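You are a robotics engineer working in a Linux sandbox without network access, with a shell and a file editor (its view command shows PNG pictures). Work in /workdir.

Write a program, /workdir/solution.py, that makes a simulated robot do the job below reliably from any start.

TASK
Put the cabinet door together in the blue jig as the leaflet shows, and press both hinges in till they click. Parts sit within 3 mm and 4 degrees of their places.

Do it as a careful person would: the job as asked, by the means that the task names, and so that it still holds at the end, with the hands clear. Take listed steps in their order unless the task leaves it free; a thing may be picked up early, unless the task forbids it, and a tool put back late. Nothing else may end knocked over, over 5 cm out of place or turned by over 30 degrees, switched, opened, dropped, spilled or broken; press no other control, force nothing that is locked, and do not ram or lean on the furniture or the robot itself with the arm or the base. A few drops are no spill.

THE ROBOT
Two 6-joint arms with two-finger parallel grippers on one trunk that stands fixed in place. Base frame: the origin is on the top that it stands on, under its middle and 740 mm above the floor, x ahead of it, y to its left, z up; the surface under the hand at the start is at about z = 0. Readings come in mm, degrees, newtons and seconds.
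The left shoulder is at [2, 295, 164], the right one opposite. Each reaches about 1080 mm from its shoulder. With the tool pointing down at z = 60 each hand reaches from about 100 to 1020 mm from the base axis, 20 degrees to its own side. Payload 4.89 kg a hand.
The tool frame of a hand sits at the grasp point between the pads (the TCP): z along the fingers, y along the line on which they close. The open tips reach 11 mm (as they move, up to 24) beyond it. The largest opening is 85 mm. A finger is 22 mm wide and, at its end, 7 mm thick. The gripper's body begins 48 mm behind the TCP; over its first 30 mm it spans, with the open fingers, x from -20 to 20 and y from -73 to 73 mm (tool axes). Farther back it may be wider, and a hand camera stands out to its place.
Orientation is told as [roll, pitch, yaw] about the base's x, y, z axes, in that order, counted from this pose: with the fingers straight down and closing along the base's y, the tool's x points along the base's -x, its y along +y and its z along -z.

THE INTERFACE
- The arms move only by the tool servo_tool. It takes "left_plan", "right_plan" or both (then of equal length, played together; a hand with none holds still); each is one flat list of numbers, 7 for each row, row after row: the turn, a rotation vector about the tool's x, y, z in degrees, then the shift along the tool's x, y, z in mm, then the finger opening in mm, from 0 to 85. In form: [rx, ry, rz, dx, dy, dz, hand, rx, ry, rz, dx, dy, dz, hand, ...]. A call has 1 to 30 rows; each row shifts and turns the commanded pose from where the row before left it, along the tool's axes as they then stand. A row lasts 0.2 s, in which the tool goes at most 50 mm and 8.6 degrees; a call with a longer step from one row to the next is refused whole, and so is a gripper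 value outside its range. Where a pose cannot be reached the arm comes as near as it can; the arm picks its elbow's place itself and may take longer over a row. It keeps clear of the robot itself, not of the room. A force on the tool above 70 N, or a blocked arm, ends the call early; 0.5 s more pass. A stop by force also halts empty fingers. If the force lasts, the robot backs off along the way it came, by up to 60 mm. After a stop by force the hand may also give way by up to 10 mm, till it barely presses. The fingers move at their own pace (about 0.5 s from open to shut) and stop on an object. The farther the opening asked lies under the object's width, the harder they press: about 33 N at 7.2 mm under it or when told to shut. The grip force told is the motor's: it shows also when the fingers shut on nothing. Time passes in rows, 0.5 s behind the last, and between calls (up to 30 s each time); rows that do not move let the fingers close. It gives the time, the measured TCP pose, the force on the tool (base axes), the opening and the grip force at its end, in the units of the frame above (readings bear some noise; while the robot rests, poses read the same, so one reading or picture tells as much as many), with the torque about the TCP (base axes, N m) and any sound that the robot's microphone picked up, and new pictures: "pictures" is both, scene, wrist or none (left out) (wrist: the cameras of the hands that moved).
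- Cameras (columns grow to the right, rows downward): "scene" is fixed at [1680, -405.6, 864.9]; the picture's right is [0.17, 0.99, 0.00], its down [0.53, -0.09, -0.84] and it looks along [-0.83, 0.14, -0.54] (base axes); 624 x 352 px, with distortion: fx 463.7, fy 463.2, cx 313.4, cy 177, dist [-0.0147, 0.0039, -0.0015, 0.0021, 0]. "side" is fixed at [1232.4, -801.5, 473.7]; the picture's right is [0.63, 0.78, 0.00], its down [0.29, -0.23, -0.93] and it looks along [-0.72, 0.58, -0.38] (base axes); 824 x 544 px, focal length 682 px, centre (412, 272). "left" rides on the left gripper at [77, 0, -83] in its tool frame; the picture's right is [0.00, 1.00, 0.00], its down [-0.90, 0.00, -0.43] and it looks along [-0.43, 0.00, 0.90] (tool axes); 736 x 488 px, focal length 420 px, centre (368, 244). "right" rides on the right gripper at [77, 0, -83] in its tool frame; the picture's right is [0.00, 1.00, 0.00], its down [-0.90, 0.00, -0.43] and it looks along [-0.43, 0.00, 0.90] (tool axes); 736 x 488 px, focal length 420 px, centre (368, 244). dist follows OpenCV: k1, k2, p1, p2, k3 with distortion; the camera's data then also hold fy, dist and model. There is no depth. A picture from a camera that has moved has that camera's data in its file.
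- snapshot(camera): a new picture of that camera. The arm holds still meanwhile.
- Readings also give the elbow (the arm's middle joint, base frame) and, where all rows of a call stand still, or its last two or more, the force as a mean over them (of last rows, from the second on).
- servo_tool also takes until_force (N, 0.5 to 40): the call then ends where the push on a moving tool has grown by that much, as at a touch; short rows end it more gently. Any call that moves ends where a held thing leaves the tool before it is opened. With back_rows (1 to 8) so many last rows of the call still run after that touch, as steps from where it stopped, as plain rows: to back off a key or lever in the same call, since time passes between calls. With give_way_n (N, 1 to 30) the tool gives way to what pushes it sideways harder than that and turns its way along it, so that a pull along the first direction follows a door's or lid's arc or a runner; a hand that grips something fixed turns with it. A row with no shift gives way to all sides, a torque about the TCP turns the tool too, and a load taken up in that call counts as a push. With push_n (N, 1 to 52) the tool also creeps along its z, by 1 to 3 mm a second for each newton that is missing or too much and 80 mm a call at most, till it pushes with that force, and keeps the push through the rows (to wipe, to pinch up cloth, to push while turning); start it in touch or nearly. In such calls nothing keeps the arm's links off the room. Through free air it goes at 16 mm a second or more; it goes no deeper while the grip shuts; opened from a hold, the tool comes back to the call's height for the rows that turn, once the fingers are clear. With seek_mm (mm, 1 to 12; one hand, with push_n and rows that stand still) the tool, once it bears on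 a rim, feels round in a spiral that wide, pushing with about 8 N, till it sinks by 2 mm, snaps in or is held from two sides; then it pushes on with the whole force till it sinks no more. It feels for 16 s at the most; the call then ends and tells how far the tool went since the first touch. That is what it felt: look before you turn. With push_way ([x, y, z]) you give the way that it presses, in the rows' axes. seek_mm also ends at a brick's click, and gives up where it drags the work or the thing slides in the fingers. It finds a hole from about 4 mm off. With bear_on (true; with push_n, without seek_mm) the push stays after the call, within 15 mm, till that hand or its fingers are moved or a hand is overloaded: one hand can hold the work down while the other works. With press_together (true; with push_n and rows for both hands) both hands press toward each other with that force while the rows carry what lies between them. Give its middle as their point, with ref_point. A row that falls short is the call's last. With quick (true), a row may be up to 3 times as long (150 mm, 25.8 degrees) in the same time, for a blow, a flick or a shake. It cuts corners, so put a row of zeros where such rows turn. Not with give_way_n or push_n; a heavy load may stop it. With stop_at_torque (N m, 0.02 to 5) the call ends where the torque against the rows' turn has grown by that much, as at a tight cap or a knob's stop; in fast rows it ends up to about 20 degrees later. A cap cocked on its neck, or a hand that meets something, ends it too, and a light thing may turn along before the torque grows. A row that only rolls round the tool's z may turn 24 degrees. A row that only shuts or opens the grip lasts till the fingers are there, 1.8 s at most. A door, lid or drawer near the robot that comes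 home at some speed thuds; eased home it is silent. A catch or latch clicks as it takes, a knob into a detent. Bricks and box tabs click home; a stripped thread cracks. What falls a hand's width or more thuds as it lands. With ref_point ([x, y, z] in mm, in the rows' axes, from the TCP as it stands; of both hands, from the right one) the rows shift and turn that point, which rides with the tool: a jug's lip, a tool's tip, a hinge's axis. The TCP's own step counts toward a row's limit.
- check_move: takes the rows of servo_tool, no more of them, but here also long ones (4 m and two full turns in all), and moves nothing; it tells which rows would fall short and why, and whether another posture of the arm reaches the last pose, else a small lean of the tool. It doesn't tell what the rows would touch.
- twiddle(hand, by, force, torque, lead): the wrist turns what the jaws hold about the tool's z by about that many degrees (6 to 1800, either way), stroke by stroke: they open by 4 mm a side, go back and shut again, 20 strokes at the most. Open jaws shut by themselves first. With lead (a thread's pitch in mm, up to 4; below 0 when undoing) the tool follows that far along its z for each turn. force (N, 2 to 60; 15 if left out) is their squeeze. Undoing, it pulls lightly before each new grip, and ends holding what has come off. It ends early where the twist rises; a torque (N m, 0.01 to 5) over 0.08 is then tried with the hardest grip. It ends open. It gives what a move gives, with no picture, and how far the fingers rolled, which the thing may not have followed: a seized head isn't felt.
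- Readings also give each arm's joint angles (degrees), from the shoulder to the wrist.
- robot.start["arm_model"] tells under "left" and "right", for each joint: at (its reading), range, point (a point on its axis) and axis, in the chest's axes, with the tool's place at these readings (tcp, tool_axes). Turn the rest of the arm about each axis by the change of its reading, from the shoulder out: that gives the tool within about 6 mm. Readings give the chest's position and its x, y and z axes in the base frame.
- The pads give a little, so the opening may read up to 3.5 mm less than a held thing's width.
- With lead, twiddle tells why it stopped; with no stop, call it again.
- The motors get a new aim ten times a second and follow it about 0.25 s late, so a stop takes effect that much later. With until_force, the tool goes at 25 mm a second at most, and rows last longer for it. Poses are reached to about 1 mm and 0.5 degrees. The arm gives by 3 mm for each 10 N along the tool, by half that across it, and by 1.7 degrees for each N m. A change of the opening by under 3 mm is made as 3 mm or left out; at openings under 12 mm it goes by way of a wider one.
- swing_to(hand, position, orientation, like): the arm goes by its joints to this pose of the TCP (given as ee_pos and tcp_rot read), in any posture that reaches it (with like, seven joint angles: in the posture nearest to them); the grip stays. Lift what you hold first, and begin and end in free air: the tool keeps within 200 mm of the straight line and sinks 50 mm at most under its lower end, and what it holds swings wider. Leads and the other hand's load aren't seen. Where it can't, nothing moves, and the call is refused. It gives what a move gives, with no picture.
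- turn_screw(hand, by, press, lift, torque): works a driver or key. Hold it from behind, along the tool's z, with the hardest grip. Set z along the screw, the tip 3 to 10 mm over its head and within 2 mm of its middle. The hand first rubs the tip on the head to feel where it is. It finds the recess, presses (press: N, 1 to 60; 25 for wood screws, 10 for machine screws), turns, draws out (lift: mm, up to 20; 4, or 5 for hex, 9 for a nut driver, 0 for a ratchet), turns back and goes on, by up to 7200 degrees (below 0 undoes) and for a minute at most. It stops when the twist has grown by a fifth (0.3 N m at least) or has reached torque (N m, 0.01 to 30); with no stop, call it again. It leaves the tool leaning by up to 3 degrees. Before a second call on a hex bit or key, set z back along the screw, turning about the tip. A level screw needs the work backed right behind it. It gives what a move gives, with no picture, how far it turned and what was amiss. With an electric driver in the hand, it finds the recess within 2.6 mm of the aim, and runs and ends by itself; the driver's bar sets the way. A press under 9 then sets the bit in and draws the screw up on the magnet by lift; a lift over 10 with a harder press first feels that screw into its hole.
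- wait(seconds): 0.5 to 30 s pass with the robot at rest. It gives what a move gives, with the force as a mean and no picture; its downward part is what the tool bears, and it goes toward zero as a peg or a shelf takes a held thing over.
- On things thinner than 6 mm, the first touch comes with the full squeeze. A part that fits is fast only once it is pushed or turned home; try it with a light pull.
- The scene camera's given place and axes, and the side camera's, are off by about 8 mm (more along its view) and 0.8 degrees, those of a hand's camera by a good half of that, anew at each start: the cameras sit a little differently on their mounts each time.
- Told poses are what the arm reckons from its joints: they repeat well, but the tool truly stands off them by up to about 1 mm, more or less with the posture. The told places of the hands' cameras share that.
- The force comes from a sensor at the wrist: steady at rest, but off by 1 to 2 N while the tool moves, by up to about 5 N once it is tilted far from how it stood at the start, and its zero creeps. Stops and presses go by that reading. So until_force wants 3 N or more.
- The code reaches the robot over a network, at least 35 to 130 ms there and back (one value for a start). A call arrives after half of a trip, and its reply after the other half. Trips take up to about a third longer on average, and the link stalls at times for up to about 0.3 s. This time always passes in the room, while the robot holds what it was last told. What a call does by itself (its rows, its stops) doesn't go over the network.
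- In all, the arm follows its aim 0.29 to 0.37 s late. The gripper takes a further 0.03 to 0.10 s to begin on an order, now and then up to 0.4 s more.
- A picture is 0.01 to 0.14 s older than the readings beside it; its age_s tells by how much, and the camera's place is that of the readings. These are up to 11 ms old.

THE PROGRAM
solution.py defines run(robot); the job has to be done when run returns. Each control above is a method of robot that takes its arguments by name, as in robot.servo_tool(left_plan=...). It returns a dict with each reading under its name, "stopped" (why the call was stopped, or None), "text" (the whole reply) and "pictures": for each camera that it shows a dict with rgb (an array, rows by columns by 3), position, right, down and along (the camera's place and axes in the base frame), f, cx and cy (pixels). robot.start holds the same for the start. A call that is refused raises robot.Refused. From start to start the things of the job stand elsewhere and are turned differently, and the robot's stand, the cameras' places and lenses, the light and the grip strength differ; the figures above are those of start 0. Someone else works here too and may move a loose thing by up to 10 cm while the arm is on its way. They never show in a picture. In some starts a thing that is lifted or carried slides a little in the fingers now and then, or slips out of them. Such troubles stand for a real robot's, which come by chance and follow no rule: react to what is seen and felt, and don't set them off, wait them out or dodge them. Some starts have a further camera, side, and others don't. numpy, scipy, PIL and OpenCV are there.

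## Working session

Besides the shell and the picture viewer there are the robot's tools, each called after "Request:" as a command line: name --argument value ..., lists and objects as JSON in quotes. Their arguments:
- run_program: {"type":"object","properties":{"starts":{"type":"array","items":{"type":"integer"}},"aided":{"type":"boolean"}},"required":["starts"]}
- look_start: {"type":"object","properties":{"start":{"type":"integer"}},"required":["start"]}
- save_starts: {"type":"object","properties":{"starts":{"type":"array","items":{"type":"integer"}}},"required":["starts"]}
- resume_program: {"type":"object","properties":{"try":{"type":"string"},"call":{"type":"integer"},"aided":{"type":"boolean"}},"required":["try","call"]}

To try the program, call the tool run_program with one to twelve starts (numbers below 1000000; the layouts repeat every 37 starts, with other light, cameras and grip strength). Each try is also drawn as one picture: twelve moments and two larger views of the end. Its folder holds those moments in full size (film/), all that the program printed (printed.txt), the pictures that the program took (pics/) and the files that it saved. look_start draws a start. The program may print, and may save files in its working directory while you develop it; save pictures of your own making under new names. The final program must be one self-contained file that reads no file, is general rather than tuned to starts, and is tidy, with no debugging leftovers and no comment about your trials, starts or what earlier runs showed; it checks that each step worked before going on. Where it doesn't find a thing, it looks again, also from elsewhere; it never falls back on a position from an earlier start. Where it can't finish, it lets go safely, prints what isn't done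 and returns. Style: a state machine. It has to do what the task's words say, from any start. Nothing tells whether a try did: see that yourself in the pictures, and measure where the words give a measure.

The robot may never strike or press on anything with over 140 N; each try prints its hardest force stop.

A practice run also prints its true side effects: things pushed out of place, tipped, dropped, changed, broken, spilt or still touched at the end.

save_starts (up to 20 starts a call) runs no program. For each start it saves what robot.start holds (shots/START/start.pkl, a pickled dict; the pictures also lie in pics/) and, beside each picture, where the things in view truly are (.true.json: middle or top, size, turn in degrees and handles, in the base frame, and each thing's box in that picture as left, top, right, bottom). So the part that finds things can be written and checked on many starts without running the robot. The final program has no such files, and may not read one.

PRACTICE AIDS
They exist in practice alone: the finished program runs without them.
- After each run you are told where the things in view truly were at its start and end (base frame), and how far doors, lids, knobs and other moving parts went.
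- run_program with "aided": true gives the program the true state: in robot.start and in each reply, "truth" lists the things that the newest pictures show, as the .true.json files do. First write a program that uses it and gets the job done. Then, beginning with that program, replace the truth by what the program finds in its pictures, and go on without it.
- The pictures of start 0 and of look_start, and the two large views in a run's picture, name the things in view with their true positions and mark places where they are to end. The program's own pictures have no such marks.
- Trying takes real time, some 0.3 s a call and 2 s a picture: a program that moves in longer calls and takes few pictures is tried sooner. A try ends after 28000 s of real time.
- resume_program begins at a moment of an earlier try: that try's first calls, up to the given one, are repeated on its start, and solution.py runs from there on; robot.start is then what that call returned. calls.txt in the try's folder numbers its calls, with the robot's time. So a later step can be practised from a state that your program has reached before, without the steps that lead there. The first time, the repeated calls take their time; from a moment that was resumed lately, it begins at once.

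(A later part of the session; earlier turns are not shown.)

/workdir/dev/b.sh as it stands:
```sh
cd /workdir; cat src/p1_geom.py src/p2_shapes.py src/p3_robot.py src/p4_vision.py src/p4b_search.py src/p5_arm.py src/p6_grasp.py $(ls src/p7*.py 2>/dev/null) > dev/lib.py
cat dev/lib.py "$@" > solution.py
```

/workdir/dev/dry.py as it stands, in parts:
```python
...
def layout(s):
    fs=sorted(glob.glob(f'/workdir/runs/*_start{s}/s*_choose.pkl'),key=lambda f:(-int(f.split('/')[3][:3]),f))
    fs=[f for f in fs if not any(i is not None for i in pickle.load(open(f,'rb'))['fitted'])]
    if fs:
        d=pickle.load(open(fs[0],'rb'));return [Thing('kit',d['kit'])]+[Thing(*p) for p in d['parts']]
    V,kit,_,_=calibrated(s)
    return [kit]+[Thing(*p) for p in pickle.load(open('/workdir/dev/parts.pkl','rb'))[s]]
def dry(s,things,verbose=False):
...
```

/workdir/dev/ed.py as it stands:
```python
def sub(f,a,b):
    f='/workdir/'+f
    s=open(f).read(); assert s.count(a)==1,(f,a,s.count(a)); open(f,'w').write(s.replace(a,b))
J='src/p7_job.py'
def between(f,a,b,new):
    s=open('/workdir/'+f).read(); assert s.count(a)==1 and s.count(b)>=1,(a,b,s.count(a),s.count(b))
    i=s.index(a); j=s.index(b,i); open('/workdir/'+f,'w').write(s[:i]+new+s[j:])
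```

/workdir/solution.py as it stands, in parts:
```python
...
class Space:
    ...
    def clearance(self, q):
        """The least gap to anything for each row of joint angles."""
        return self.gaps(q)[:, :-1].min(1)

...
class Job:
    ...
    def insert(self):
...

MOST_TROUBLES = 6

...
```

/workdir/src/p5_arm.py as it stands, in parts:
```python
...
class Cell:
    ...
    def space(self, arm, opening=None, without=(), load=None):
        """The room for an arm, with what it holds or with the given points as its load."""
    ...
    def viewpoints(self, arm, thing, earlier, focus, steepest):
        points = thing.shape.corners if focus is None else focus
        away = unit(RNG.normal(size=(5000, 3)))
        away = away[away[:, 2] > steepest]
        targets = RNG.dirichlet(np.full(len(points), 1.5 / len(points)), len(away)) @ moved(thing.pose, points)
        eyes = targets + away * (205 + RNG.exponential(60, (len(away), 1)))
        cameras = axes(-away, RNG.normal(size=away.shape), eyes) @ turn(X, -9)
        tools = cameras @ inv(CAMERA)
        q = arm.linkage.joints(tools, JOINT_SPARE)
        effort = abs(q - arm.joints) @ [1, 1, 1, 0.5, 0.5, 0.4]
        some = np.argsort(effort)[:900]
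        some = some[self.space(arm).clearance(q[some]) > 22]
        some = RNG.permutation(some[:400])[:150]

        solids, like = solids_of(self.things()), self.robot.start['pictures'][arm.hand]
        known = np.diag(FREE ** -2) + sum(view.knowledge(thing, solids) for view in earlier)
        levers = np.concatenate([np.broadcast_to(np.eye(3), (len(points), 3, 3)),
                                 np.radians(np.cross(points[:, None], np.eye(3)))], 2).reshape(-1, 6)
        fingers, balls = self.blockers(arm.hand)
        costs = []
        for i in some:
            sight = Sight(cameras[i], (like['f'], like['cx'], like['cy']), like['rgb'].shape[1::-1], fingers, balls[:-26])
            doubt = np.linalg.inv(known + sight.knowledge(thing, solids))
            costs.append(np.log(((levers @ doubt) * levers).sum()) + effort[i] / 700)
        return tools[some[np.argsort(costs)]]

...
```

```bash
cd /workdir/runs/027_start16 && grep -v hardest log.txt | grep -v "^lead\|^thread\|^hop" | cut -c1-200 | head -90
```

```text
STATE once 2249.00 899
STATE survey 2249.00 899
kit [ 499.05 -223.71    1.53   -0.06    0.09  135.05] 0.89 [array([ 2.47, -0.7 , -1.83, -0.07, -0.02,  0.54]), array([-1.1 ,  2.29,  5.84, -0.27, -0.58,  0.21])]
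there hinge 0.23 875.31 1.00 [ 0.95  0.01 -2.25  0.09 -1.95  0.6 ]
there bored stile 0.90 1471.59 0.99 [-0.02 -0.01  0.02  0.01  0.    0.  ]
   panel [ -0.   39.8 132.6] x [ 1. -0. -0.] up [-0.  0.  1.] sup 0.00 0 cover 0
   plain stile [-0.3 38.9 53.2] x [ 1. -0.  0.] up [ 0. -0.  1.] sup 0.91 1190 cover 0
   bored stile [  0.7  38.9 216. ] x [ 1.  0. -0.] up [-0.  0.  1.] sup 0.92 1878 cover 0
   rail [122.   39.4 134.7] x [ 1.  0. -0.] up [-0.  0.  1.] sup 0.92 690 cover 0
   rail [-122.    39.1  133.9] x [-1. -0. -0.] up [-0.  0.  1.] sup 0.66 564 cover 0
   hinge [ 82.  -72.7  29.5] x [ 0.34 -0.94 -0.01] up [-0.01  0.   -1.  ] sup 0.86 1671 cover 0
   hinge [85.4 11.6 51.3] x [-0.   -0.93 -0.37] up [-0.37 -0.01 -0.93] sup 0.89 1608 cover 0
STATE choose 2324.40 933
choose hinge [-3.57 -3.57 -4.2  -4.2 ] [-85.   30.5 221.5]
STATE locate 2324.40 933
   hinge [ 83.5 -72.7  27.8] x [ 0.36 -0.93 -0.02] up [-0.02  0.01 -1.  ] sup 0.78 565 cover 0.90
STATE plan 2364.70 938
plan right line_up 0.45 31.80 [ 55.24   0.   -11.74] [-0.71  0.    0.71] [0.71 0.   0.71] [-84.27  29.35 222.04  69.39 -69.33  69.25] [0. 0. 0.]
STATE take 2364.70 938
there hinge 0.66 203.51 0.95 [ 0.77  0.46 -1.01 -0.34  0.03  0.84]
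there hinge 0.66 112.13 1.00 [ 1.35  0.29 -1.29 -0.71 -1.01  0.25]
gripped 15.90 [ 1.3  1.3 -0.5] [ 0.6  -0.07 -0.17 -0.03 -0.24  0.  ]
STATE carry 2385.50 946
STATE line_up 2392.10 948
jitter [-0.26  0.8  -0.42 -0.45  0.86  0.07]
measured [ 1.66  1.28 -0.49  0.46  0.99 -0.37] sup 0.87 290 kit 0.94 [0.97 0.73 0.84 0.   0.97] [159 150  19   0 218]
gate [  0.39 -17.11  -0.49  -0.03   0.27  -0.11]
jitter [-0.09  0.02 -0.08 -0.06  0.14 -0.03]
measured [ 0.26 -0.11  0.23 -0.06  0.02  0.28] sup 0.85 587 kit 0.91 [0.97 0.64 0.92 0.   0.9 ] [300 319  60   0 563]
gate [  0.38 -16.8   -0.09  -0.18   0.08   0.04]
STATE insert 2413.60 959
steered [  0.1  -15.95  -0.19  -0.18   0.08   0.04]
STATE release 2435.00 973
released [ 0.   -1.69 -0.93  0.28  0.08 -0.06] 0.86
STATE choose 2448.80 979
STATE press 2448.80 979
squeeze 24.10 0.4 [-0.1 -0.4 -0.1] 0
squeeze 22.60 5.9 [ 0.  -0.8 -0.1] 0
   # 990 ['heard: snap'] {'heard': 'snap'}
squeeze 21.10 34.2 [ 0.2 -0.7  0.2] 1
squeeze 21.10 33.4 [-0.2 -1.2  0.5] 1
STATE choose 2488.00 995
choose hinge [0.] [ 85.   30.5 221.5]
STATE locate 2488.00 995
   hinge [85.6 11.4 49.4] x [-0.   -0.93 -0.36] up [-0.36 -0.02 -0.93] sup 0.78 583 cover 0.92
STATE plan 2509.80 1002
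plan right line_up 0.54 31.80 [ 55.24   0.   -11.74] [-0.71  0.    0.71] [-0.71  0.   -0.71] [ 85.91  29.63 221.73  69.42 -69.37  69.21] [0. 0. 0.]
STATE take 2509.80 1002
there hinge 0.62 287.01 1.00 [-1.39 -0.69  1.12  0.51  0.88 -0.16]
there hinge 0.61 295.64 1.00 [-0.1  -0.52 -0.15  0.89  0.88 -0.29]
gripped 15.90 [ 0.8  3.1 -1.3] [ 0.25 -1.45  0.53 -0.07 -0.07  0.09]
STATE carry 2526.80 1009
STATE line_up 2540.50 1012
jitter [ 0.15  0.39 -0.24 -0.28  0.97  0.37]
measured [ 1.42  1.94 -1.37 -1.91 -0.34 -0.54] sup 0.88 300 kit 0.89 [0.88 0.61 0.64 0.   0.81 0.95] [208 100 129   0 347 247]
gate [ -0.51 -14.32   0.42  -0.16   0.04  -0.08]
jitter [0.01 0.01 0.01 0.07 0.   0.  ]
measured [0.45 0.29 0.81 0.9  0.05 0.42] sup 0.83 597 kit 0.89 [0.91 0.59 0.57 0.   0.72 0.94] [368  99 275   0 552 247]
gate [ -0.92 -14.07   0.41   0.16  -0.06   0.3 ]
STATE insert 2565.90 1024
steered [ -0.07 -15.2    0.22   0.16  -0.06   0.3 ]
STATE release 2585.90 1037
released [-0.37 -2.69 -0.52  0.21  0.16  0.11] 0.77
STATE choose 2598.30 1043
STATE press 2598.30 1043
squeeze 24.10 0.3 [0.3 0.4 0.3] 1
squeeze 21.80 6.1 [1.  0.5 0.3] 1
   # 1054 ['heard: snap'] {'heard': 'snap'}
squeeze 21.10 33.7 [0.4 0.3 1.1] 2
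squeeze 21.10 33.5 [0.2 0.2 1.2] 2
STATE choose 2637.00 1059
STATE check 2637.00 1059
there hinge 0.90 484.92 1.00 [ 0.06 -0.04 -0.02 -0.09 -0.06  0.02]
there hinge 0.85 497.36 1.00 [-0.04 -0.03 -0.04 -0.14 -0.07 -0.05]
   panel [ -0.   39.8 132.6] x [ 1. -0. -0.] up [-0.  0.  1.] sup 0.00 0 cover 0
   plain stile [-0.2 39.3 52.3] x [ 1. -0.  0.] up [ 0.   -0.01  1.  ] sup 0.91 374 cover 0
   bored stile [ -0.1  39.3 216. ] x [ 1.  0. -0.] up [-0.  0.  1.] sup 0.93 477 cover 0
   rail [122.   39.4 134.5] x [ 1.  0. -0.] up [-0.  0.  1.] sup 0.71 224 cover 0
   rail [-122.    39.5  133.9] x [-1. -0. -0.] up [-0.  0.  1.] sup 0.67 186 cover 0
   hinge [-85.3  29.  221.7] x [ 0.   -0.01  1.  ] up [ 1.    0.   -0.01] sup 0.90 485 cover 0
   hinge [ 84.7  28.8 221.7] x [-0.   -0.01  1.  ] up [ 1.   -0.   -0.01] sup 0.85 496 cover 0
```

```bash
cd /workdir/runs/026_start16 && grep -v hardest log.txt | grep -v "^lead\|^thread\|^hop" | cut -c1-200 | sed -n 12,125p
```

```text
choose plain stile [0.] [ 0.  40.  52.5]
STATE locate 52.40 22
   plain stile [  0.4 -57.8  38.6] x [ 1.  0. -0.] up [-0. -0.  1.] sup 0.96 1054 cover 0.99
STATE plan 95.80 27
plan right line_up 4.30 43.00 [-0.    0.   29.79] [ 0.  0. -1.] [-1.  0. -0.] [ 0.  40.  52.5 -0.   0.   0. ] [0. 0. 0.]
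STATE take 95.80 27
there plain stile 1.00 304.67 1.00 [ 0.   -0.6   2.11  0.24 -0.15 -0.01]
there plain stile 1.00 173.33 1.00 [-0.   -0.9   1.99  0.22  0.06  0.01]
gripped 18.90 [0.2 0.2 0.4] [ 0.22 -0.36  0.04 -0.09  0.2  -0.01]
   # 38 ['stopped in row 9 (right hand): the held thing left the tool; the commanded pose is now the measured one'] {}
PRINT take: the plain stile slipped in the right hand
STATE recover 120.50 38
STATE survey 120.50 38
kit [ 498.93 -223.65    1.55   -0.05    0.08  135.06] 0.82 [array([ 2.47, -0.7 , -1.83, -0.07, -0.02,  0.54]), array([-1.1 ,  2.29,  5.84, -0.27, -0.58,  0.21])]
   panel [295.1  40.   73.9] x [ 1. -0. -0.] up [-0.  0.  1.] sup 0.96 950 cover 0
   plain stile [  1.3 -86.3  22.1] x [-1.  0.  0.] up [ 0.   -1.    0.01] sup 0.96 836 cover 0
   bored stile [  -0.1 -127.6   40.6] x [ 1.   -0.01 -0.  ] up [-0.  0.  1.] sup 0.97 1317 cover 0
   rail [-257.5  -84.8   36.3] x [ 0.99  0.16 -0.01] up [-0.01 -1.    0.  ] sup 0.95 1780 cover 0
   rail [-154.1   -3.1   73.6] x [-1.    0.03  0.  ] up [0.   0.21 0.98] sup 0.93 1667 cover 0
   hinge [ 235.  -109.6   26.7] x [-0.  1.  0.] up [0.   0.01 1.  ] sup 0.92 1493 cover 0
   hinge [301.6  98.5  28.1] x [ 0.95  0.02 -0.3 ] up [-0.3  -0.01  0.95] sup 0.87 1004 cover 0
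STATE choose 187.00 66
choose plain stile [0.] [ 0.  40.  52.5]
STATE locate 187.00 66
   plain stile [  2.5 -86.2  22.2] x [-1.  0.  0.] up [ 0. -1. -0.] sup 0.91 457 cover 1.00
STATE plan 224.50 70
STATE locate 224.50 70
   bored stile [   1.3 -127.2   39.4] x [-1.    0.01  0.  ] up [ 0.   -0.02  1.  ] sup 0.79 455 cover 1.00
STATE plan 240.30 74
plan right lay_down 11.35 43.00 [-0.    0.   24.29] [ 0.  0. -1.] [-1.  0. -0.] [ 96.74 -24.12  40.6   -0.     0.     3.14] [0. 0. 0.]
STATE take 240.30 74
there bored stile 0.99 102.00 1.00 [ 0.    0.2   1.81 -0.02  0.   -0.01]
there bored stile 0.98 56.00 1.00 [-0.    0.19  1.52 -0.02  0.16 -0.  ]
gripped 18.90 [ 0.  -0.5  2.4] [-0.2   0.19  0.49  0.02 -0.04 -0.01]
STATE carry 263.70 83
STATE lay_down 273.60 85
   # 86 ["stopped in row 15 (right hand): the force on the tool changed by as much as was asked; the commanded pose now lies on the row's line, as far along as the tool got"] {}
laid [-0.11  0.11 -1.33  0.17 -0.11 -0.21] stopped in row 15 (right hand): the force on the tool changed by as much as was asked; the commanded pose now lies on the row's line, as far along as the too
STATE choose 282.50 88
choose plain stile [0.] [ 0.  40.  52.5]
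STATE locate 282.50 88
   plain stile [  2.5 -86.6  20.5] x [-1.  0.  0.] up [ 0.   -1.   -0.01] sup 0.95 814 cover 1.00
STATE plan 297.90 94
plan right hand_over 5.86 67.00 [-25.   -22.48   0.  ] [0. 1. 0.] [-1.  0.  0.] [206.89 -59.09 309.24 -25.95  14.27 -80.99] [-8.  0.  0.]
STATE take 297.90 94
there plain stile 0.67 177.00 1.00 [-0.   -1.26  0.58 -0.19  0.09  0.01]
there plain stile 1.00 71.00 1.00 [-0.   -1.31  0.45 -0.1   0.09  0.07]
gripped 0.00 [-0.8  0.4 16.6] [-0.44 -0.35 -7.03 -0.51 -0.02 -0.41]
again the fingers do not close on the plain stile
STATE locate 331.30 105
   plain stile [  2.7 -71.5  20.6] x [-1.    0.03  0.  ] up [ 0.   -1.   -0.01] sup 0.97 795 cover 1.00
STATE plan 345.80 111
STATE locate 345.80 111
   bored stile [ 96.4 -20.7  39.7] x [-1.   -0.03  0.  ] up [ 0.   -0.01  1.  ] sup 0.89 404 cover 1.00
STATE plan 357.30 115
plan right lay_down 11.82 43.00 [-0.    0.   24.29] [ 0.  0. -1.] [-1.  0. -0.] [ -11.11 -135.43   40.6    -0.     -0.   -178.7 ] [-8.  0.  0.]
STATE take 357.30 115
there bored stile 0.97 169.00 1.00 [-0.01  0.64  1.75  0.47  0.04 -0.04]
there bored stile 1.00 105.00 1.00 [-0.    0.75  1.54  0.58  0.1  -0.03]
gripped 18.90 [-1.3  0.2  2.5] [-0.12  0.63 -0.5   0.16  0.1   0.19]
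STATE carry 380.90 124
   # 125 ['stopped in row 10 (right hand): the held thing left the tool; the commanded pose is now the measured one'] {}
PRINT carry: the bored stile slipped in the right hand
STATE recover 383.40 125
STATE survey 383.40 125
kit [ 498.97 -223.65    1.59   -0.04    0.07  135.05] 0.80 [array([ 2.47, -0.7 , -1.83, -0.07, -0.02,  0.54]), array([-1.1 ,  2.29,  5.84, -0.27, -0.58,  0.21])]
   panel [295.   40.1  73.8] x [ 1. -0. -0.] up [-0.  0.  1.] sup 0.95 991 cover 0
   plain stile [  1.1 -70.7  21.8] x [-1.    0.03  0.  ] up [ 0. -1. -0.] sup 0.91 1202 cover 0
   bored stile [ 25.6 -91.5  59.8] x [-1.   -0.02  0.  ] up [ 0. -0.  1.] sup 0.93 1156 cover 0
   rail [-257.5  -84.8   36.3] x [ 0.99  0.16 -0.01] up [-0.01 -1.    0.  ] sup 0.98 1740 cover 0
   rail [-154.1   -3.1   73.5] x [-1.    0.03  0.  ] up [0.   0.21 0.98] sup 0.93 1844 cover 0
   hinge [ 235.  -109.5   26.8] x [-0.  1.  0.] up [0.   0.01 1.  ] sup 0.92 1535 cover 0
   hinge [301.5  98.5  28.1] x [ 0.95  0.02 -0.3 ] up [-0.3  -0.    0.95] sup 0.86 1016 cover 0
STATE choose 433.80 149
choose bored stile [0.] None
STATE locate 433.80 149
   bored stile [ 25.6 -91.7  57.9] x [-1.   -0.02  0.  ] up [0. 0. 1.] sup 0.82 628 cover 1.00
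STATE plan 473.90 153
plan right lay_down 12.03 43.00 [-0.    0.   12.29] [ 0.  0. -1.] [1. 0. 0.] [  27.85 -128.59   40.6     0.      0.     -2.04] [0. 0. 0.]
STATE take 473.90 153
there bored stile 1.00 92.00 1.00 [ 0.    0.64  2.17 -0.12  0.15  0.04]
there bored stile 0.97 46.00 1.00 [-0.    0.58  1.55 -0.11 -0.03  0.03]
gripped 18.90 [0.1 0.4 1.4] [ 0.14 -0.32  0.38 -0.09  0.12 -0.22]
STATE carry 494.60 160
STATE lay_down 506.40 163
   # 164 ["stopped in row 11 (right hand): the force on the tool changed by as much as was asked; the commanded pose now lies on the row's line, as far along as the tool got"] {}
laid [-0.27 -0.43 11.31  0.15 -0.03 -0.22] stopped in row 11 (right hand): the force on the tool changed by as much as was asked; the commanded pose now lies on the row's line, as far along as the too
STATE choose 514.20 166
choose plain stile [0.] [ 0.  40.  52.5]
STATE locate 514.20 166
   plain stile [  2.6 -71.   21. ] x [-1.    0.03  0.  ] up [ 0. -1.  0.] sup 0.98 326 cover 1.00
STATE plan 526.50 172
plan right hand_over 6.23 67.00 [ 25.   -24.98   0.  ] [0. 1. 0.] [ 1. -0.  0.] [ 294.24  -82.04  288.48   -7.9  -122.78  130.17] [8. 0. 0.]
STATE take 526.50 172
there plain stile 1.00 118.00 1.00 [-0.   -0.55  0.19  0.07 -0.03  0.3 ]
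there plain stile 1.00 74.00 1.00 [ 0.   -0.53  0.29  0.04 -0.03  0.3 ]
gripped 0.00 [-1.2 -2.2 11.4] [-0.07 -0.9  -3.79 -0.15  0.16 -0.12]
again the fingers do not close on the plain stile
STATE locate 557.80 181
   plain stile [ -27.3 -121.    62.6] x [ 1.   -0.01 -0.01] up [-0.01 -0.85  0.52] sup 0.95 74 cover 0.99
again the plain stile is not made out
STATE locate 569.50 185
   plain stile [ 18.6 -91.1  32. ] x [ 1.   -0.02 -0.03] up [-0.03  1.    0.02] sup 0.76 139 cover 0.92
again the plain stile is not made out
STATE locate 589.70 192
   plain stile [  54.4 -120.3   77.7] x [ 1.   -0.   -0.02] up [-0.02  1.   -0.06] sup 0.87 139 cover 0.99
again the plain stile is not made out
STATE locate 605.80 199
   plain stile [  86.8 -156.3   82.5] x [ 1.    0.01 -0.02] up [-0.02  0.11 -0.99] sup 0.76 181 cover 0.76
again the plain stile is not made out
PRINT locate: the plain stile is not made out
STATE recover 624.20 205
STATE survey 624.20 205
kit [ 499.02 -223.71    1.44   -0.05    0.09  135.05] 0.81 [array([ 2.47, -0.7 , -1.83, -0.07, -0.02,  0.54]), array([-1.1 ,  2.29,  5.84, -0.27, -0.58,  0.21])]
```

```bash
cd /workdir && cat > /tmp/e4.py <<'EOF'
import sys;sys.path.insert(0,'/workdir/dev')
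from ed import *
A='src/p5_arm.py'
sub(A,"some = some[self.space(arm).clearance(q[some]) > 22]","some = some[self.space(arm, 85).clearance(q[some]) > 22]")
sub(J,"MOST_TROUBLES = 6","MOST_TROUBLES = 9")
EOF
python /tmp/e4.py && sh dev/b.sh dev/dbg.py && cd dev && (OMP_NUM_THREADS=1 python dry.py 11 17 > /tmp/dry_a.txt 2>&1 & OMP_NUM_THREADS=1 python dry.py 20 21 > /tmp/dry_b.txt 2>&1; wait); cat /tmp/dry_a.txt /tmp/dry_b.txt; cd ..; tail -3 solution.py; cp -r src src_028
```

```text
11 40s cpu, 754s robot plain stile:r:line_up:4.3 rail:r:line_up:1.8 rail:r:lay_down:8.6 rail:r:line_up:3.1 panel:r:line_up:4.6 bored stile:r:line_up:4.9 hinge:r:line_up:2.3 hinge:r:line_up:1.6
17 33s cpu, 825s robot plain stile:r:line_up:4.3 rail:r:line_up:3.5 rail:l:line_up:1.7 rail:r:line_up:4.2 panel:r:line_up:4.6 bored stile:r:line_up:4.9 hinge:r:line_up:1.5 hinge:l:line_up:2.6
20 44s cpu, 785s robot plain stile:r:line_up:4.3 rail:r:line_up:2.6 rail:r:line_up:2.5 panel:r:line_up:4.6 bored stile:r:line_up:4.9 hinge:r:line_up:2.5 hinge:r:lay_down:7.3 hinge:r:line_up:2.3
21 36s cpu, 725s robot plain stile:r:line_up:4.3 rail:r:line_up:3.2 rail:r:lay_down:6.6 rail:r:line_up:2.5 panel:r:line_up:4.6 bored stile:r:line_up:4.9 hinge:r:line_up:1.8 hinge:l:line_up:3.3
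        return first
    job.survey = once
    job.run()
```

Request:
run_program --starts '[9,13,16,23,25,26,37,38,43,44,48,49]'

```text
start 9: the program ran to its end; ended at 1475 s after 549 calls; force stops 0; side effects: none; picture: runs/028_start9/film.png
truly, at the start (base frame, mm): plain stile middle [575.0, -146.0, 41.0], turned 135.0 degrees; tenoned rail middle [902.0, -414.0, 20.0], turned 169.0 degrees; tenoned rail middle [723.0, -388.0, 22.0], turned -103.0 degrees; door panel middle [297.0, -7.0, 74.0], turned 135.0 degrees; bored stile middle [622.0, -99.0, 41.0], turned -45.0 degrees; press-in hinge middle [429.0, 40.0, 29.0], turned -45.0 degrees; press-in hinge middle [395.0, 167.0, 27.0], turned 31.0 degrees; door leaflet middle [505.0, -557.0, 133.0], turned 138.0 degrees; door jig middle [484.0, -237.0, 119.0], turned 135.0 degrees; door kit board middle [534.0, -187.0, 17.0], turned 135.0 degrees
truly, at the end (base frame, mm): plain stile middle [506.0, -216.0, 53.0], turned 135.0 degrees; tenoned rail middle [420.0, -129.0, 134.0], turned -45.0 degrees; tenoned rail middle [592.0, -302.0, 134.0], turned 135.0 degrees; door panel middle [260.0, -49.0, 29.0], turned 136.0 degrees; bored stile middle [622.0, -99.0, 41.0], turned -45.0 degrees; press-in hinge middle [429.0, 40.0, 29.0], turned -45.0 degrees; press-in hinge middle [395.0, 167.0, 27.0], turned 31.0 degrees; door leaflet middle [505.0, -557.0, 133.0], turned 138.0 degrees; door jig middle [484.0, -237.0, 119.0], turned 135.0 degrees; carton leaflet middle [296.0, -687.0, 133.0], turned -45.0 degrees
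carry: the panel slipped in the right hand
drag: no grip is found for the panel
drag: no grip is found for the panel
drag: no grip is found for the panel
drag: no grip is found for the panel
drag: no grip is found for the panel
survey: no free way for the right arm
drag: no grip is found for the panel
drag: no grip is found for the panel
drag: no grip is found for the panel
Not done: a panel is not in its place.
Not done: a bored stile is not in its place.
Not done: a hinge is not in its place.
Not done: a hinge is not in its place.

start 13: the program ran to its end; ended at 1550 s after 671 calls; force stops 0; side effects: none; picture: runs/028_start13/film.png
truly, at the start (base frame, mm): plain stile middle [498.0, -129.0, 41.0], turned -47.0 degrees; tenoned rail middle [540.0, -263.0, 50.0], turned -45.0 degrees; tenoned rail middle [794.0, -433.0, 25.0], turned 67.0 degrees; door panel middle [226.0, -7.0, 74.0], turned 135.0 degrees; bored stile middle [551.0, -99.0, 41.0], turned -45.0 degrees; press-in hinge middle [358.0, 40.0, 29.0], turned -45.0 degrees; press-in hinge middle [253.0, 115.0, 29.0], turned 14.0 degrees; door jig middle [414.0, -237.0, 119.0], turned 135.0 degrees; door leaflet middle [487.0, -609.0, 133.0], turned 136.0 degrees; door kit board middle [463.0, -187.0, 17.0], turned 135.0 degrees
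truly, at the end (base frame, mm): plain stile middle [436.0, -216.0, 53.0], turned 135.0 degrees; tenoned rail middle [350.0, -129.0, 134.0], turned -45.0 degrees; tenoned rail middle [521.0, -302.0, 134.0], turned 135.0 degrees; door panel middle [435.0, -216.0, 132.0], turned -45.0 degrees; bored stile middle [436.0, -215.0, 215.0], turned -45.0 degrees; press-in hinge middle [505.0, -266.0, 244.0], turned -45.0 degrees; press-in hinge middle [385.0, -146.0, 244.0], turned -45.0 degrees; door leaflet middle [487.0, -609.0, 133.0], turned 136.0 degrees; door jig middle [414.0, -237.0, 119.0], turned 135.0 degrees; carton leaflet middle [226.0, -687.0, 133.0], turned -45.0 degrees
carry: the rail slipped in the right hand
take: the hinge slipped in the right hand
survey: no free way for the right arm

start 16: the program ran to its end; ended at 1080 s after 484 calls; force stops 0; side effects: none; picture: runs/028_start16/film.png
truly, at the start (base frame, mm): plain stile middle [540.0, -182.0, 41.0], turned 135.0 degrees; tenoned rail middle [610.0, -329.0, 73.0], turned 133.0 degrees; tenoned rail middle [741.0, -345.0, 36.0], turned -36.0 degrees; door panel middle [262.0, -42.0, 74.0], turned 135.0 degrees; bored stile middle [587.0, -134.0, 41.0], turned -45.0 degrees; press-in hinge middle [394.0, 5.0, 29.0], turned -45.0 degrees; press-in hinge middle [200.0, -63.0, 24.0], turned -134.0 degrees; door leaflet middle [550.0, -674.0, 133.0], turned 131.0 degrees; door jig middle [449.0, -272.0, 119.0], turned 135.0 degrees; door kit board middle [499.0, -223.0, 17.0], turned 135.0 degrees; carton leaflet middle [261.0, -722.0, 133.0], turned -45.0 degrees
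truly, at the end (base frame, mm): plain stile middle [470.0, -251.0, 53.0], turned -45.0 degrees; tenoned rail middle [556.0, -337.0, 134.0], turned 135.0 degrees; tenoned rail middle [385.0, -166.0, 134.0], turned -45.0 degrees; door panel middle [471.0, -252.0, 132.0], turned -45.0 degrees; bored stile middle [471.0, -251.0, 215.0], turned -45.0 degrees; press-in hinge middle [540.0, -302.0, 244.0], turned -45.0 degrees; press-in hinge middle [420.0, -182.0, 244.0], turned -45.0 degrees; door jig middle [449.0, -272.0, 119.0], turned 135.0 degrees; door leaflet middle [550.0, -674.0, 133.0], turned 131.0 degrees

start 23: the program ran to its end; ended at 1255 s after 550 calls; force stops 0; side effects: none; picture: runs/028_start23/film.png
truly, at the start (base frame, mm): plain stile middle [575.0, -146.0, 41.0], turned 135.0 degrees; tenoned rail middle [746.0, -278.0, 38.0], turned -34.0 degrees; tenoned rail middle [685.0, -351.0, 24.0], turned -69.0 degrees; door panel middle [297.0, -7.0, 74.0], turned 135.0 degrees; bored stile middle [622.0, -99.0, 41.0], turned -45.0 degrees; press-in hinge middle [429.0, 40.0, 29.0], turned -45.0 degrees; press-in hinge middle [331.0, 157.0, 27.0], turned 44.0 degrees; door leaflet middle [534.0, -572.0, 133.0], turned 133.0 degrees; door jig middle [484.0, -237.0, 119.0], turned 135.0 degrees
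truly, at the end (base frame, mm): plain stile middle [506.0, -215.0, 53.0], turned -45.0 degrees; tenoned rail middle [420.0, -129.0, 134.0], turned -45.0 degrees; tenoned rail middle [592.0, -302.0, 134.0], turned 135.0 degrees; door panel middle [507.0, -216.0, 132.0], turned -45.0 degrees; bored stile middle [507.0, -216.0, 215.0], turned -45.0 degrees; press-in hinge middle [456.0, -146.0, 244.0], turned -45.0 degrees; press-in hinge middle [576.0, -267.0, 244.0], turned -45.0 degrees; door leaflet middle [534.0, -573.0, 133.0], turned 133.0 degrees; door jig middle [484.0, -237.0, 119.0], turned 135.0 degrees; carton leaflet middle [296.0, -687.0, 133.0], turned -45.0 degrees
carry: the plain stile slipped in the right hand

start 25: the program ran to its end; ended at 1092 s after 486 calls; force stops 0; side effects: none; picture: runs/028_start25/film.png
truly, at the start (base frame, mm): plain stile middle [575.0, -146.0, 41.0], turned 135.0 degrees; tenoned rail middle [756.0, -397.0, 22.0], turned -160.0 degrees; tenoned rail middle [780.0, -471.0, 31.0], turned -72.0 degrees; door panel middle [297.0, -7.0, 74.0], turned 135.0 degrees; bored stile middle [622.0, -99.0, 41.0], turned -45.0 degrees; press-in hinge middle [429.0, 40.0, 29.0], turned -45.0 degrees; press-in hinge middle [301.0, 121.0, 24.0], turned 136.0 degrees; door jig middle [484.0, -237.0, 119.0], turned 135.0 degrees; door leaflet middle [573.0, -638.0, 133.0], turned 131.0 degrees; door kit board middle [534.0, -187.0, 17.0], turned 135.0 degrees
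truly, at the end (base frame, mm): plain stile middle [506.0, -216.0, 53.0], turned 135.0 degrees; tenoned rail middle [592.0, -302.0, 134.0], turned 135.0 degrees; tenoned rail middle [420.0, -129.0, 134.0], turned -45.0 degrees; door panel middle [507.0, -217.0, 132.0], turned -45.0 degrees; bored stile middle [506.0, -216.0, 215.0], turned -45.0 degrees; press-in hinge middle [456.0, -146.0, 244.0], turned -45.0 degrees; press-in hinge middle [576.0, -267.0, 244.0], turned -45.0 degrees; door jig middle [484.0, -237.0, 119.0], turned 135.0 degrees; door leaflet middle [573.0, -638.0, 133.0], turned 131.0 degrees; carton leaflet middle [296.0, -687.0, 133.0], turned -45.0 degrees

start 26: the program ran to its end; ended at 1211 s after 524 calls; force stops 0; side effects: none; picture: runs/028_start26/film.png
truly, at the start (base frame, mm): plain stile middle [610.0, -181.0, 41.0], turned 135.0 degrees; tenoned rail middle [792.0, -463.0, 22.0], turned -171.0 degrees; tenoned rail middle [698.0, -405.0, 28.0], turned -65.0 degrees; door panel middle [332.0, -42.0, 74.0], turned 135.0 degrees; bored stile middle [657.0, -134.0, 41.0], turned -45.0 degrees; press-in hinge middle [340.0, 162.0, 14.0], turned 156.0 degrees; press-in hinge middle [390.0, 19.0, 29.0], turned 174.0 degrees; door jig middle [520.0, -272.0, 119.0], turned 135.0 degrees; door kit board middle [569.0, -223.0, 17.0], turned 135.0 degrees; door leaflet middle [621.0, -685.0, 133.0], turned 129.0 degrees
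truly, at the end (base frame, mm): plain stile middle [541.0, -251.0, 53.0], turned 135.0 degrees; tenoned rail middle [455.0, -164.0, 134.0], turned -45.0 degrees; tenoned rail middle [627.0, -337.0, 134.0], turned 135.0 degrees; door panel middle [542.0, -251.0, 132.0], turned -45.0 degrees; bored stile middle [542.0, -251.0, 215.0], turned -45.0 degrees; press-in hinge middle [611.0, -302.0, 244.0], turned -45.0 degrees; press-in hinge middle [491.0, -181.0, 244.0], turned -45.0 degrees; door jig middle [520.0, -272.0, 119.0], turned 135.0 degrees; carton leaflet middle [332.0, -722.0, 133.0], turned -45.0 degrees
carry: the rail slipped in the right hand

start 37: the program ran to its end; ended at 1240 s after 584 calls; force stops 0; side effects: none; picture: runs/028_start37/film.png
truly, at the start (base frame, mm): plain stile middle [540.0, -182.0, 41.0], turned 135.0 degrees; tenoned rail middle [618.0, -426.0, 28.0], turned 172.0 degrees; tenoned rail middle [741.0, -456.0, 22.0], turned 85.0 degrees; door panel middle [262.0, -42.0, 74.0], turned 135.0 degrees; bored stile middle [587.0, -135.0, 41.0], turned -45.0 degrees; press-in hinge middle [394.0, 5.0, 29.0], turned -45.0 degrees; press-in hinge middle [342.0, 140.0, 22.0], turned 100.0 degrees; door leaflet middle [472.0, -601.0, 133.0], turned 131.0 degrees; door jig middle [449.0, -272.0, 119.0], turned 135.0 degrees; door kit board middle [499.0, -223.0, 17.0], turned 135.0 degrees
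truly, at the end (base frame, mm): plain stile middle [471.0, -251.0, 53.0], turned 135.0 degrees; tenoned rail middle [385.0, -164.0, 134.0], turned -45.0 degrees; tenoned rail middle [556.0, -337.0, 134.0], turned 135.0 degrees; door panel middle [471.0, -251.0, 132.0], turned -45.0 degrees; bored stile middle [471.0, -251.0, 215.0], turned -45.0 degrees; press-in hinge middle [540.0, -302.0, 244.0], turned -45.0 degrees; press-in hinge middle [420.0, -181.0, 244.0], turned -45.0 degrees; door leaflet middle [472.0, -601.0, 133.0], turned 131.0 degrees; door jig middle [449.0, -272.0, 119.0], turned 135.0 degrees
carry: the hinge slipped in the left hand

start 38: the program ran to its end; ended at 1131 s after 531 calls; force stops 0; side effects: none; picture: runs/028_start38/film.png
truly, at the start (base frame, mm): plain stile middle [575.0, -146.0, 41.0], turned 135.0 degrees; tenoned rail middle [781.0, -419.0, 22.0], turned 23.0 degrees; tenoned rail middle [670.0, -367.0, 22.0], turned 139.0 degrees; door panel middle [297.0, -7.0, 74.0], turned 135.0 degrees; bored stile middle [622.0, -99.0, 41.0], turned -45.0 degrees; press-in hinge middle [404.0, 7.0, 29.0], turned 120.0 degrees; press-in hinge middle [421.0, 148.0, 22.0], turned -53.0 degrees; door leaflet middle [514.0, -565.0, 133.0], turned 129.0 degrees; door jig middle [484.0, -237.0, 119.0], turned 135.0 degrees; door kit board middle [534.0, -187.0, 17.0], turned 135.0 degrees
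truly, at the end (base frame, mm): plain stile middle [505.0, -216.0, 53.0], turned 135.0 degrees; tenoned rail middle [421.0, -130.0, 134.0], turned -45.0 degrees; tenoned rail middle [592.0, -302.0, 134.0], turned 135.0 degrees; door panel middle [507.0, -217.0, 132.0], turned -45.0 degrees; bored stile middle [506.0, -215.0, 215.0], turned -45.0 degrees; press-in hinge middle [575.0, -266.0, 244.0], turned -45.0 degrees; press-in hinge middle [455.0, -146.0, 244.0], turned -45.0 degrees; door leaflet middle [514.0, -565.0, 133.0], turned 129.0 degrees; door jig middle [484.0, -237.0, 119.0], turned 135.0 degrees; carton leaflet middle [296.0, -687.0, 133.0], turned -45.0 degrees

start 43: the program ran to its end; ended at 1324 s after 573 calls; force stops 0; side effects: none; picture: runs/028_start43/film.png
truly, at the start (base frame, mm): plain stile middle [575.0, -217.0, 41.0], turned 135.0 degrees; tenoned rail middle [870.0, -498.0, 22.0], turned 104.0 degrees; tenoned rail middle [701.0, -430.0, 22.0], turned -121.0 degrees; door panel middle [297.0, -78.0, 74.0], turned 135.0 degrees; bored stile middle [622.0, -170.0, 41.0], turned -45.0 degrees; press-in hinge middle [429.0, -31.0, 29.0], turned -45.0 degrees; press-in hinge middle [411.0, 87.0, 22.0], turned -44.0 degrees; door leaflet middle [500.0, -612.0, 133.0], turned 133.0 degrees; door kit board middle [534.0, -258.0, 17.0], turned 135.0 degrees; door jig middle [484.0, -308.0, 119.0], turned 135.0 degrees
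truly, at the end (base frame, mm): plain stile middle [506.0, -286.0, 53.0], turned -45.0 degrees; tenoned rail middle [420.0, -200.0, 134.0], turned -45.0 degrees; tenoned rail middle [592.0, -373.0, 134.0], turned 135.0 degrees; door panel middle [506.0, -287.0, 132.0], turned -45.0 degrees; bored stile middle [506.0, -286.0, 215.0], turned -45.0 degrees; press-in hinge middle [575.0, -337.0, 244.0], turned -45.0 degrees; press-in hinge middle [455.0, -217.0, 244.0], turned -45.0 degrees; door leaflet middle [500.0, -612.0, 133.0], turned 133.0 degrees; door jig middle [484.0, -308.0, 119.0], turned 135.0 degrees
carry: the plain stile slipped in the right hand

start 44: the program ran to its end; ended at 1175 s after 499 calls; force stops 0; side effects: none; picture: runs/028_start44/film.png
truly, at the start (base frame, mm): plain stile middle [610.0, -181.0, 41.0], turned 135.0 degrees; tenoned rail middle [764.0, -451.0, 22.0], turned -80.0 degrees; tenoned rail middle [936.0, -410.0, 22.0], turned -29.0 degrees; door panel middle [332.0, -42.0, 74.0], turned 135.0 degrees; bored stile middle [657.0, -134.0, 41.0], turned -45.0 degrees; press-in hinge middle [524.0, 18.0, 27.0], turned -57.0 degrees; press-in hinge middle [307.0, 95.0, 21.0], turned -75.0 degrees; door leaflet middle [522.0, -581.0, 133.0], turned 139.0 degrees; door jig middle [520.0, -272.0, 119.0], turned 135.0 degrees; door kit board middle [569.0, -223.0, 17.0], turned 135.0 degrees; carton leaflet middle [332.0, -722.0, 133.0], turned -45.0 degrees
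truly, at the end (base frame, mm): plain stile middle [541.0, -251.0, 53.0], turned 135.0 degrees; tenoned rail middle [627.0, -337.0, 134.0], turned 135.0 degrees; tenoned rail middle [455.0, -166.0, 134.0], turned -45.0 degrees; door panel middle [541.0, -251.0, 132.0], turned -45.0 degrees; bored stile middle [541.0, -252.0, 215.0], turned -45.0 degrees; press-in hinge middle [611.0, -303.0, 244.0], turned -45.0 degrees; press-in hinge middle [491.0, -183.0, 244.0], turned -45.0 degrees; door leaflet middle [522.0, -581.0, 133.0], turned 139.0 degrees; door jig middle [520.0, -272.0, 119.0], turned 135.0 degrees; carton leaflet middle [332.0, -722.0, 133.0], turned -45.0 degrees

start 48: the program ran to its end; ended at 1143 s after 501 calls; force stops 0; side effects: none; picture: runs/028_start48/film.png
truly, at the start (base frame, mm): plain stile middle [646.0, -217.0, 41.0], turned 135.0 degrees; tenoned rail middle [984.0, -439.0, 22.0], turned -7.0 degrees; tenoned rail middle [756.0, -413.0, 22.0], turned -31.0 degrees; door panel middle [368.0, -78.0, 74.0], turned 135.0 degrees; bored stile middle [693.0, -170.0, 41.0], turned -45.0 degrees; press-in hinge middle [336.0, 71.0, 16.0], turned -30.0 degrees; press-in hinge middle [436.0, 33.0, 29.0], turned -45.0 degrees; door jig middle [555.0, -307.0, 119.0], turned 135.0 degrees; door kit board middle [605.0, -258.0, 17.0], turned 135.0 degrees
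truly, at the end (base frame, mm): plain stile middle [577.0, -287.0, 53.0], turned 135.0 degrees; tenoned rail middle [491.0, -200.0, 134.0], turned -45.0 degrees; tenoned rail middle [663.0, -372.0, 134.0], turned 135.0 degrees; door panel middle [576.0, -286.0, 132.0], turned -45.0 degrees; bored stile middle [577.0, -287.0, 215.0], turned -45.0 degrees; press-in hinge middle [527.0, -217.0, 244.0], turned -45.0 degrees; press-in hinge middle [646.0, -338.0, 244.0], turned -45.0 degrees; door jig middle [555.0, -307.0, 119.0], turned 135.0 degrees; door leaflet middle [617.0, -663.0, 133.0], turned 137.0 degrees

start 49: the program ran to its end; ended at 1050 s after 478 calls; force stops 0; side effects: none; picture: runs/028_start49/film.png
truly, at the start (base frame, mm): plain stile middle [575.0, -146.0, 41.0], turned 135.0 degrees; tenoned rail middle [842.0, -369.0, 36.0], turned -29.0 degrees; tenoned rail middle [723.0, -390.0, 22.0], turned -43.0 degrees; door panel middle [297.0, -7.0, 74.0], turned 135.0 degrees; bored stile middle [622.0, -99.0, 41.0], turned -45.0 degrees; press-in hinge middle [390.0, 19.0, 29.0], turned 117.0 degrees; press-in hinge middle [346.0, 176.0, 27.0], turned 59.0 degrees; door leaflet middle [560.0, -649.0, 133.0], turned 136.0 degrees; door jig middle [484.0, -237.0, 119.0], turned 135.0 degrees; door kit board middle [534.0, -187.0, 17.0], turned 135.0 degrees; carton leaflet middle [296.0, -687.0, 133.0], turned -45.0 degrees
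truly, at the end (base frame, mm): plain stile middle [506.0, -215.0, 53.0], turned 135.0 degrees; tenoned rail middle [421.0, -130.0, 134.0], turned -45.0 degrees; tenoned rail middle [592.0, -302.0, 134.0], turned 135.0 degrees; door panel middle [507.0, -217.0, 132.0], turned -45.0 degrees; bored stile middle [506.0, -216.0, 215.0], turned -45.0 degrees; press-in hinge middle [575.0, -267.0, 244.0], turned -45.0 degrees; press-in hinge middle [456.0, -146.0, 244.0], turned -45.0 degrees; door leaflet middle [560.0, -649.0, 133.0], turned 136.0 degrees; door jig middle [484.0, -237.0, 119.0], turned 135.0 degrees; carton leaflet middle [296.0, -687.0, 133.0], turned -45.0 degrees
```

```bash
cd /workdir/runs/028_start9; grep -v hardest log.txt | grep -v "^lead\|^thread\|^hop" | awk '/choose panel/{f=1} f' | cut -c1-200 | head -50; ls *.jpg | tr '\n' ' '; cd ../028_start13;  grep -v hardest log.txt | grep -B14 -A6 "no free way" | cut -c1-200
```

```text
choose panel [0.] [  0.  40. 133.]
STATE locate 454.60 207
   panel [294.5  40.9  72.6] x [-1.  0.  0.] up [0.   0.01 1.  ] sup 0.77 303 cover 0.95
STATE plan 465.40 213
plan right line_up 4.57 29.60 [-0.   0.  24.4] [ 0.  0. -1.] [-1.  0. -0.] [ -0.07  39.55 133.     0.    -0.    -0.1 ] [0. 0. 0.]
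STATE take 465.40 213
there panel 0.94 84.96 1.00 [ 0.02  0.18 -1.71  0.1  -0.51  0.18]
there panel 0.96 45.00 1.00 [ 0.01  0.19 -3.56  0.38 -1.12  0.17]
gripped 6.00 [-0.2 -0.6  0.8] [ 0.   -0.31  0.4   0.22 -0.12  0.  ]
STATE carry 484.10 222
   # 223 ['heard: thud', 'stopped in row 12 (right hand): the held thing left the tool; the commanded pose is now the measured one'] {'heard': 'thud'}
PRINT carry: the panel slipped in the right hand
STATE recover 487.40 223
STATE survey 487.40 223
kit [ 532.49 -186.09   -0.01    0.11   -0.04  134.97] 0.85 [array([ 5.2 , -0.68, -5.16, -0.24, -0.18,  0.12]), array([ 3.48, -1.41,  0.66,  0.67,  0.28, -0.06])]
there rail 0.91 1681.00 1.00 [ 0.   -0.02 -0.04  0.    0.01  0.  ]
there rail 0.85 2109.28 0.99 [-0.   -0.01 -0.    0.   -0.02  0.  ]
   panel [292.   95.7  29.3] x [-1.   -0.02  0.  ] up [ 0.    0.97 -0.22] sup 0.90 1080 cover 0
   plain stile [-0.4 39.7 53. ] x [ 1. -0. -0.] up [-0.    0.01  1.  ] sup 0.91 2597 cover 0
   bored stile [  -0.1 -124.6   40.7] x [ 1.  0. -0.] up [-0.  0.  1.] sup 0.94 1674 cover 0
   rail [-122.1   40.1  134.2] x [-1.  0. -0.] up [-0.  0.  1.] sup 0.91 1676 cover 0
   rail [121.9  39.4 134.4] x [ 1. -0. -0.] up [-0.  0.  1.] sup 0.85 2108 cover 0
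   hinge [ 235.1 -109.5   26.7] x [0. 1. 0.] up [0. 0. 1.] sup 0.92 1458 cover 0
   hinge [ 370.9 -157.9   23.8] x [-0.97  0.24  0.  ] up [ 0.   -0.01  1.  ] sup 0.89 923 cover 0
STATE choose 554.30 255
choose panel [0.] [  0.  40. 133.]
STATE locate 554.30 255
   panel [291.   96.5  28.6] x [-1.   -0.02  0.01] up [ 0.01  0.98 -0.22] sup 0.89 331 cover 1.00
STATE plan 592.60 261
STATE drag 592.60 261
PRINT drag: no grip is found for the panel
STATE recover 592.60 261
STATE survey 592.60 261
kit [ 532.84 -186.06   -0.21    0.11   -0.06  134.97] 0.85 [array([ 5.2 , -0.68, -5.16, -0.24, -0.18,  0.12]), array([ 3.48, -1.41,  0.66,  0.67,  0.28, -0.06])]
there rail 0.91 1661.60 0.99 [-0.01  0.01 -0.01  0.01 -0.01  0.03]
there rail 0.86 1842.64 1.00 [-0.01 -0.01 -0.02 -0.03  0.01 -0.01]
   panel [292.1  95.8  29. ] x [-1.   -0.02  0.  ] up [ 0.    0.97 -0.22] sup 0.94 1101 cover 0
   plain stile [-0.5 39.8 53.1] x [ 1. -0. -0.] up [-0.    0.01  1.  ] sup 0.93 2339 cover 0
   bored stile [  -0.  -124.6   41. ] x [ 1.  0. -0.] up [-0.  0.  1.] sup 0.93 1527 cover 0
   rail [-122.    40.   134.6] x [-1.  0. -0.] up [-0.  0.  1.] sup 0.91 1660 cover 0
   rail [121.9  39.4 134.4] x [ 1. -0. -0.] up [-0. -0.  1.] sup 0.87 1841 cover 0
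   hinge [ 235.2 -109.6   26.8] x [ 0.  1. -0.] up [-0.  0.  1.] sup 0.91 1532 cover 0
   hinge [ 371.1 -158.    23.8] x [-0.97  0.24  0.  ] up [ 0.   -0.01  1.  ] sup 0.86 979 cover 0
STATE choose 669.50 291
choose panel [0.] [  0.  40. 133.]
STATE locate 669.50 291
   panel [291.2  96.6  29.3] x [-1.   -0.02  0.01] up [ 0.01  0.97 -0.23] sup 0.97 360 cover 1.00
STATE plan 704.80 299
STATE drag 704.80 299
PRINT drag: no grip is found for the panel
d01_survey.jpg d02_locate.jpg d03_measure.jpg d04_measure.jpg d05_released.jpg d06_locate.jpg d07_measure.jpg d08_measure.jpg d09_released.jpg d10_locate.jpg d11_measure.jpg d12_measure.jpg d13_measure.jpg d14_released.jpg d15_locate.jpg d16_there.jpg d17_survey.jpg d18_locate.jpg d19_survey.jpg d20_locate.jpg d21_survey.jpg d22_locate.jpg d23_survey.jpg d24_locate.jpg d25_survey.jpg d26_locate.jpg d27_survey.jpg d28_locate.jpg d29_survey.jpg d30_locate.jpg d31_survey.jpg d32_locate.jpg STATE choose 1165.20 519
choose hinge [0.] [-85.   30.5 221.5]
STATE locate 1165.20 519
   hinge [ 235.3 -109.    26. ] x [-0.    1.    0.01] up [0.01 0.01 1.  ] sup 0.88 535 cover 0.83
STATE plan 1176.60 524
plan right line_up 2.01 39.80 [50.19  0.   26.62] [-0.5   0.   -0.87] [ 0.87  0.   -0.5 ] [-84.43  30.69 221.32  69.29 -69.27  69.35] [0. 0. 0.]
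STATE take 1176.60 524
there hinge 0.87 218.51 0.90 [-0.03  0.4   0.44 -0.2   0.08 -0.2 ]
there hinge 0.84 124.54 0.74 [ 0.59  0.08  1.16 -0.24  0.11 -0.23]
gripped 16.00 [ 1.   0.7 -0.5] [-0.54  0.04 -1.08 -0.02 -0.04 -0.13]
   # 535 ['stopped in row 9 (right hand): the held thing left the tool; the commanded pose is now the measured one'] {}
PRINT take: the hinge slipped in the right hand
STATE recover 1200.50 535
STATE survey 1200.50 535
PRINT survey: no free way for the right arm
STATE recover 1200.50 535
STATE survey 1224.00 544
kit [ 464.54 -186.99    0.47   -0.09   -0.08  135.03] 0.92 [array([-4.4 , -2.61, -0.94,  0.28,  0.18,  0.07]), array([ 1.78,  1.11, -3.66, -0.05, -0.49, -0.03])]
there hinge 0.83 1021.83 1.00 [-0.04 -0.02 -0.02  0.01 -0.04  0.02]
   panel [ -0.2  40.2 133.1] x [ 1. -0.  0.] up [ 0. -0.  1.] sup 0.00 0 cover 0
   plain stile [-0.1 39.6 53.1] x [ 1.  0. -0.] up [-0.    0.01  1.  ] sup 0.90 1362 cover 0
```

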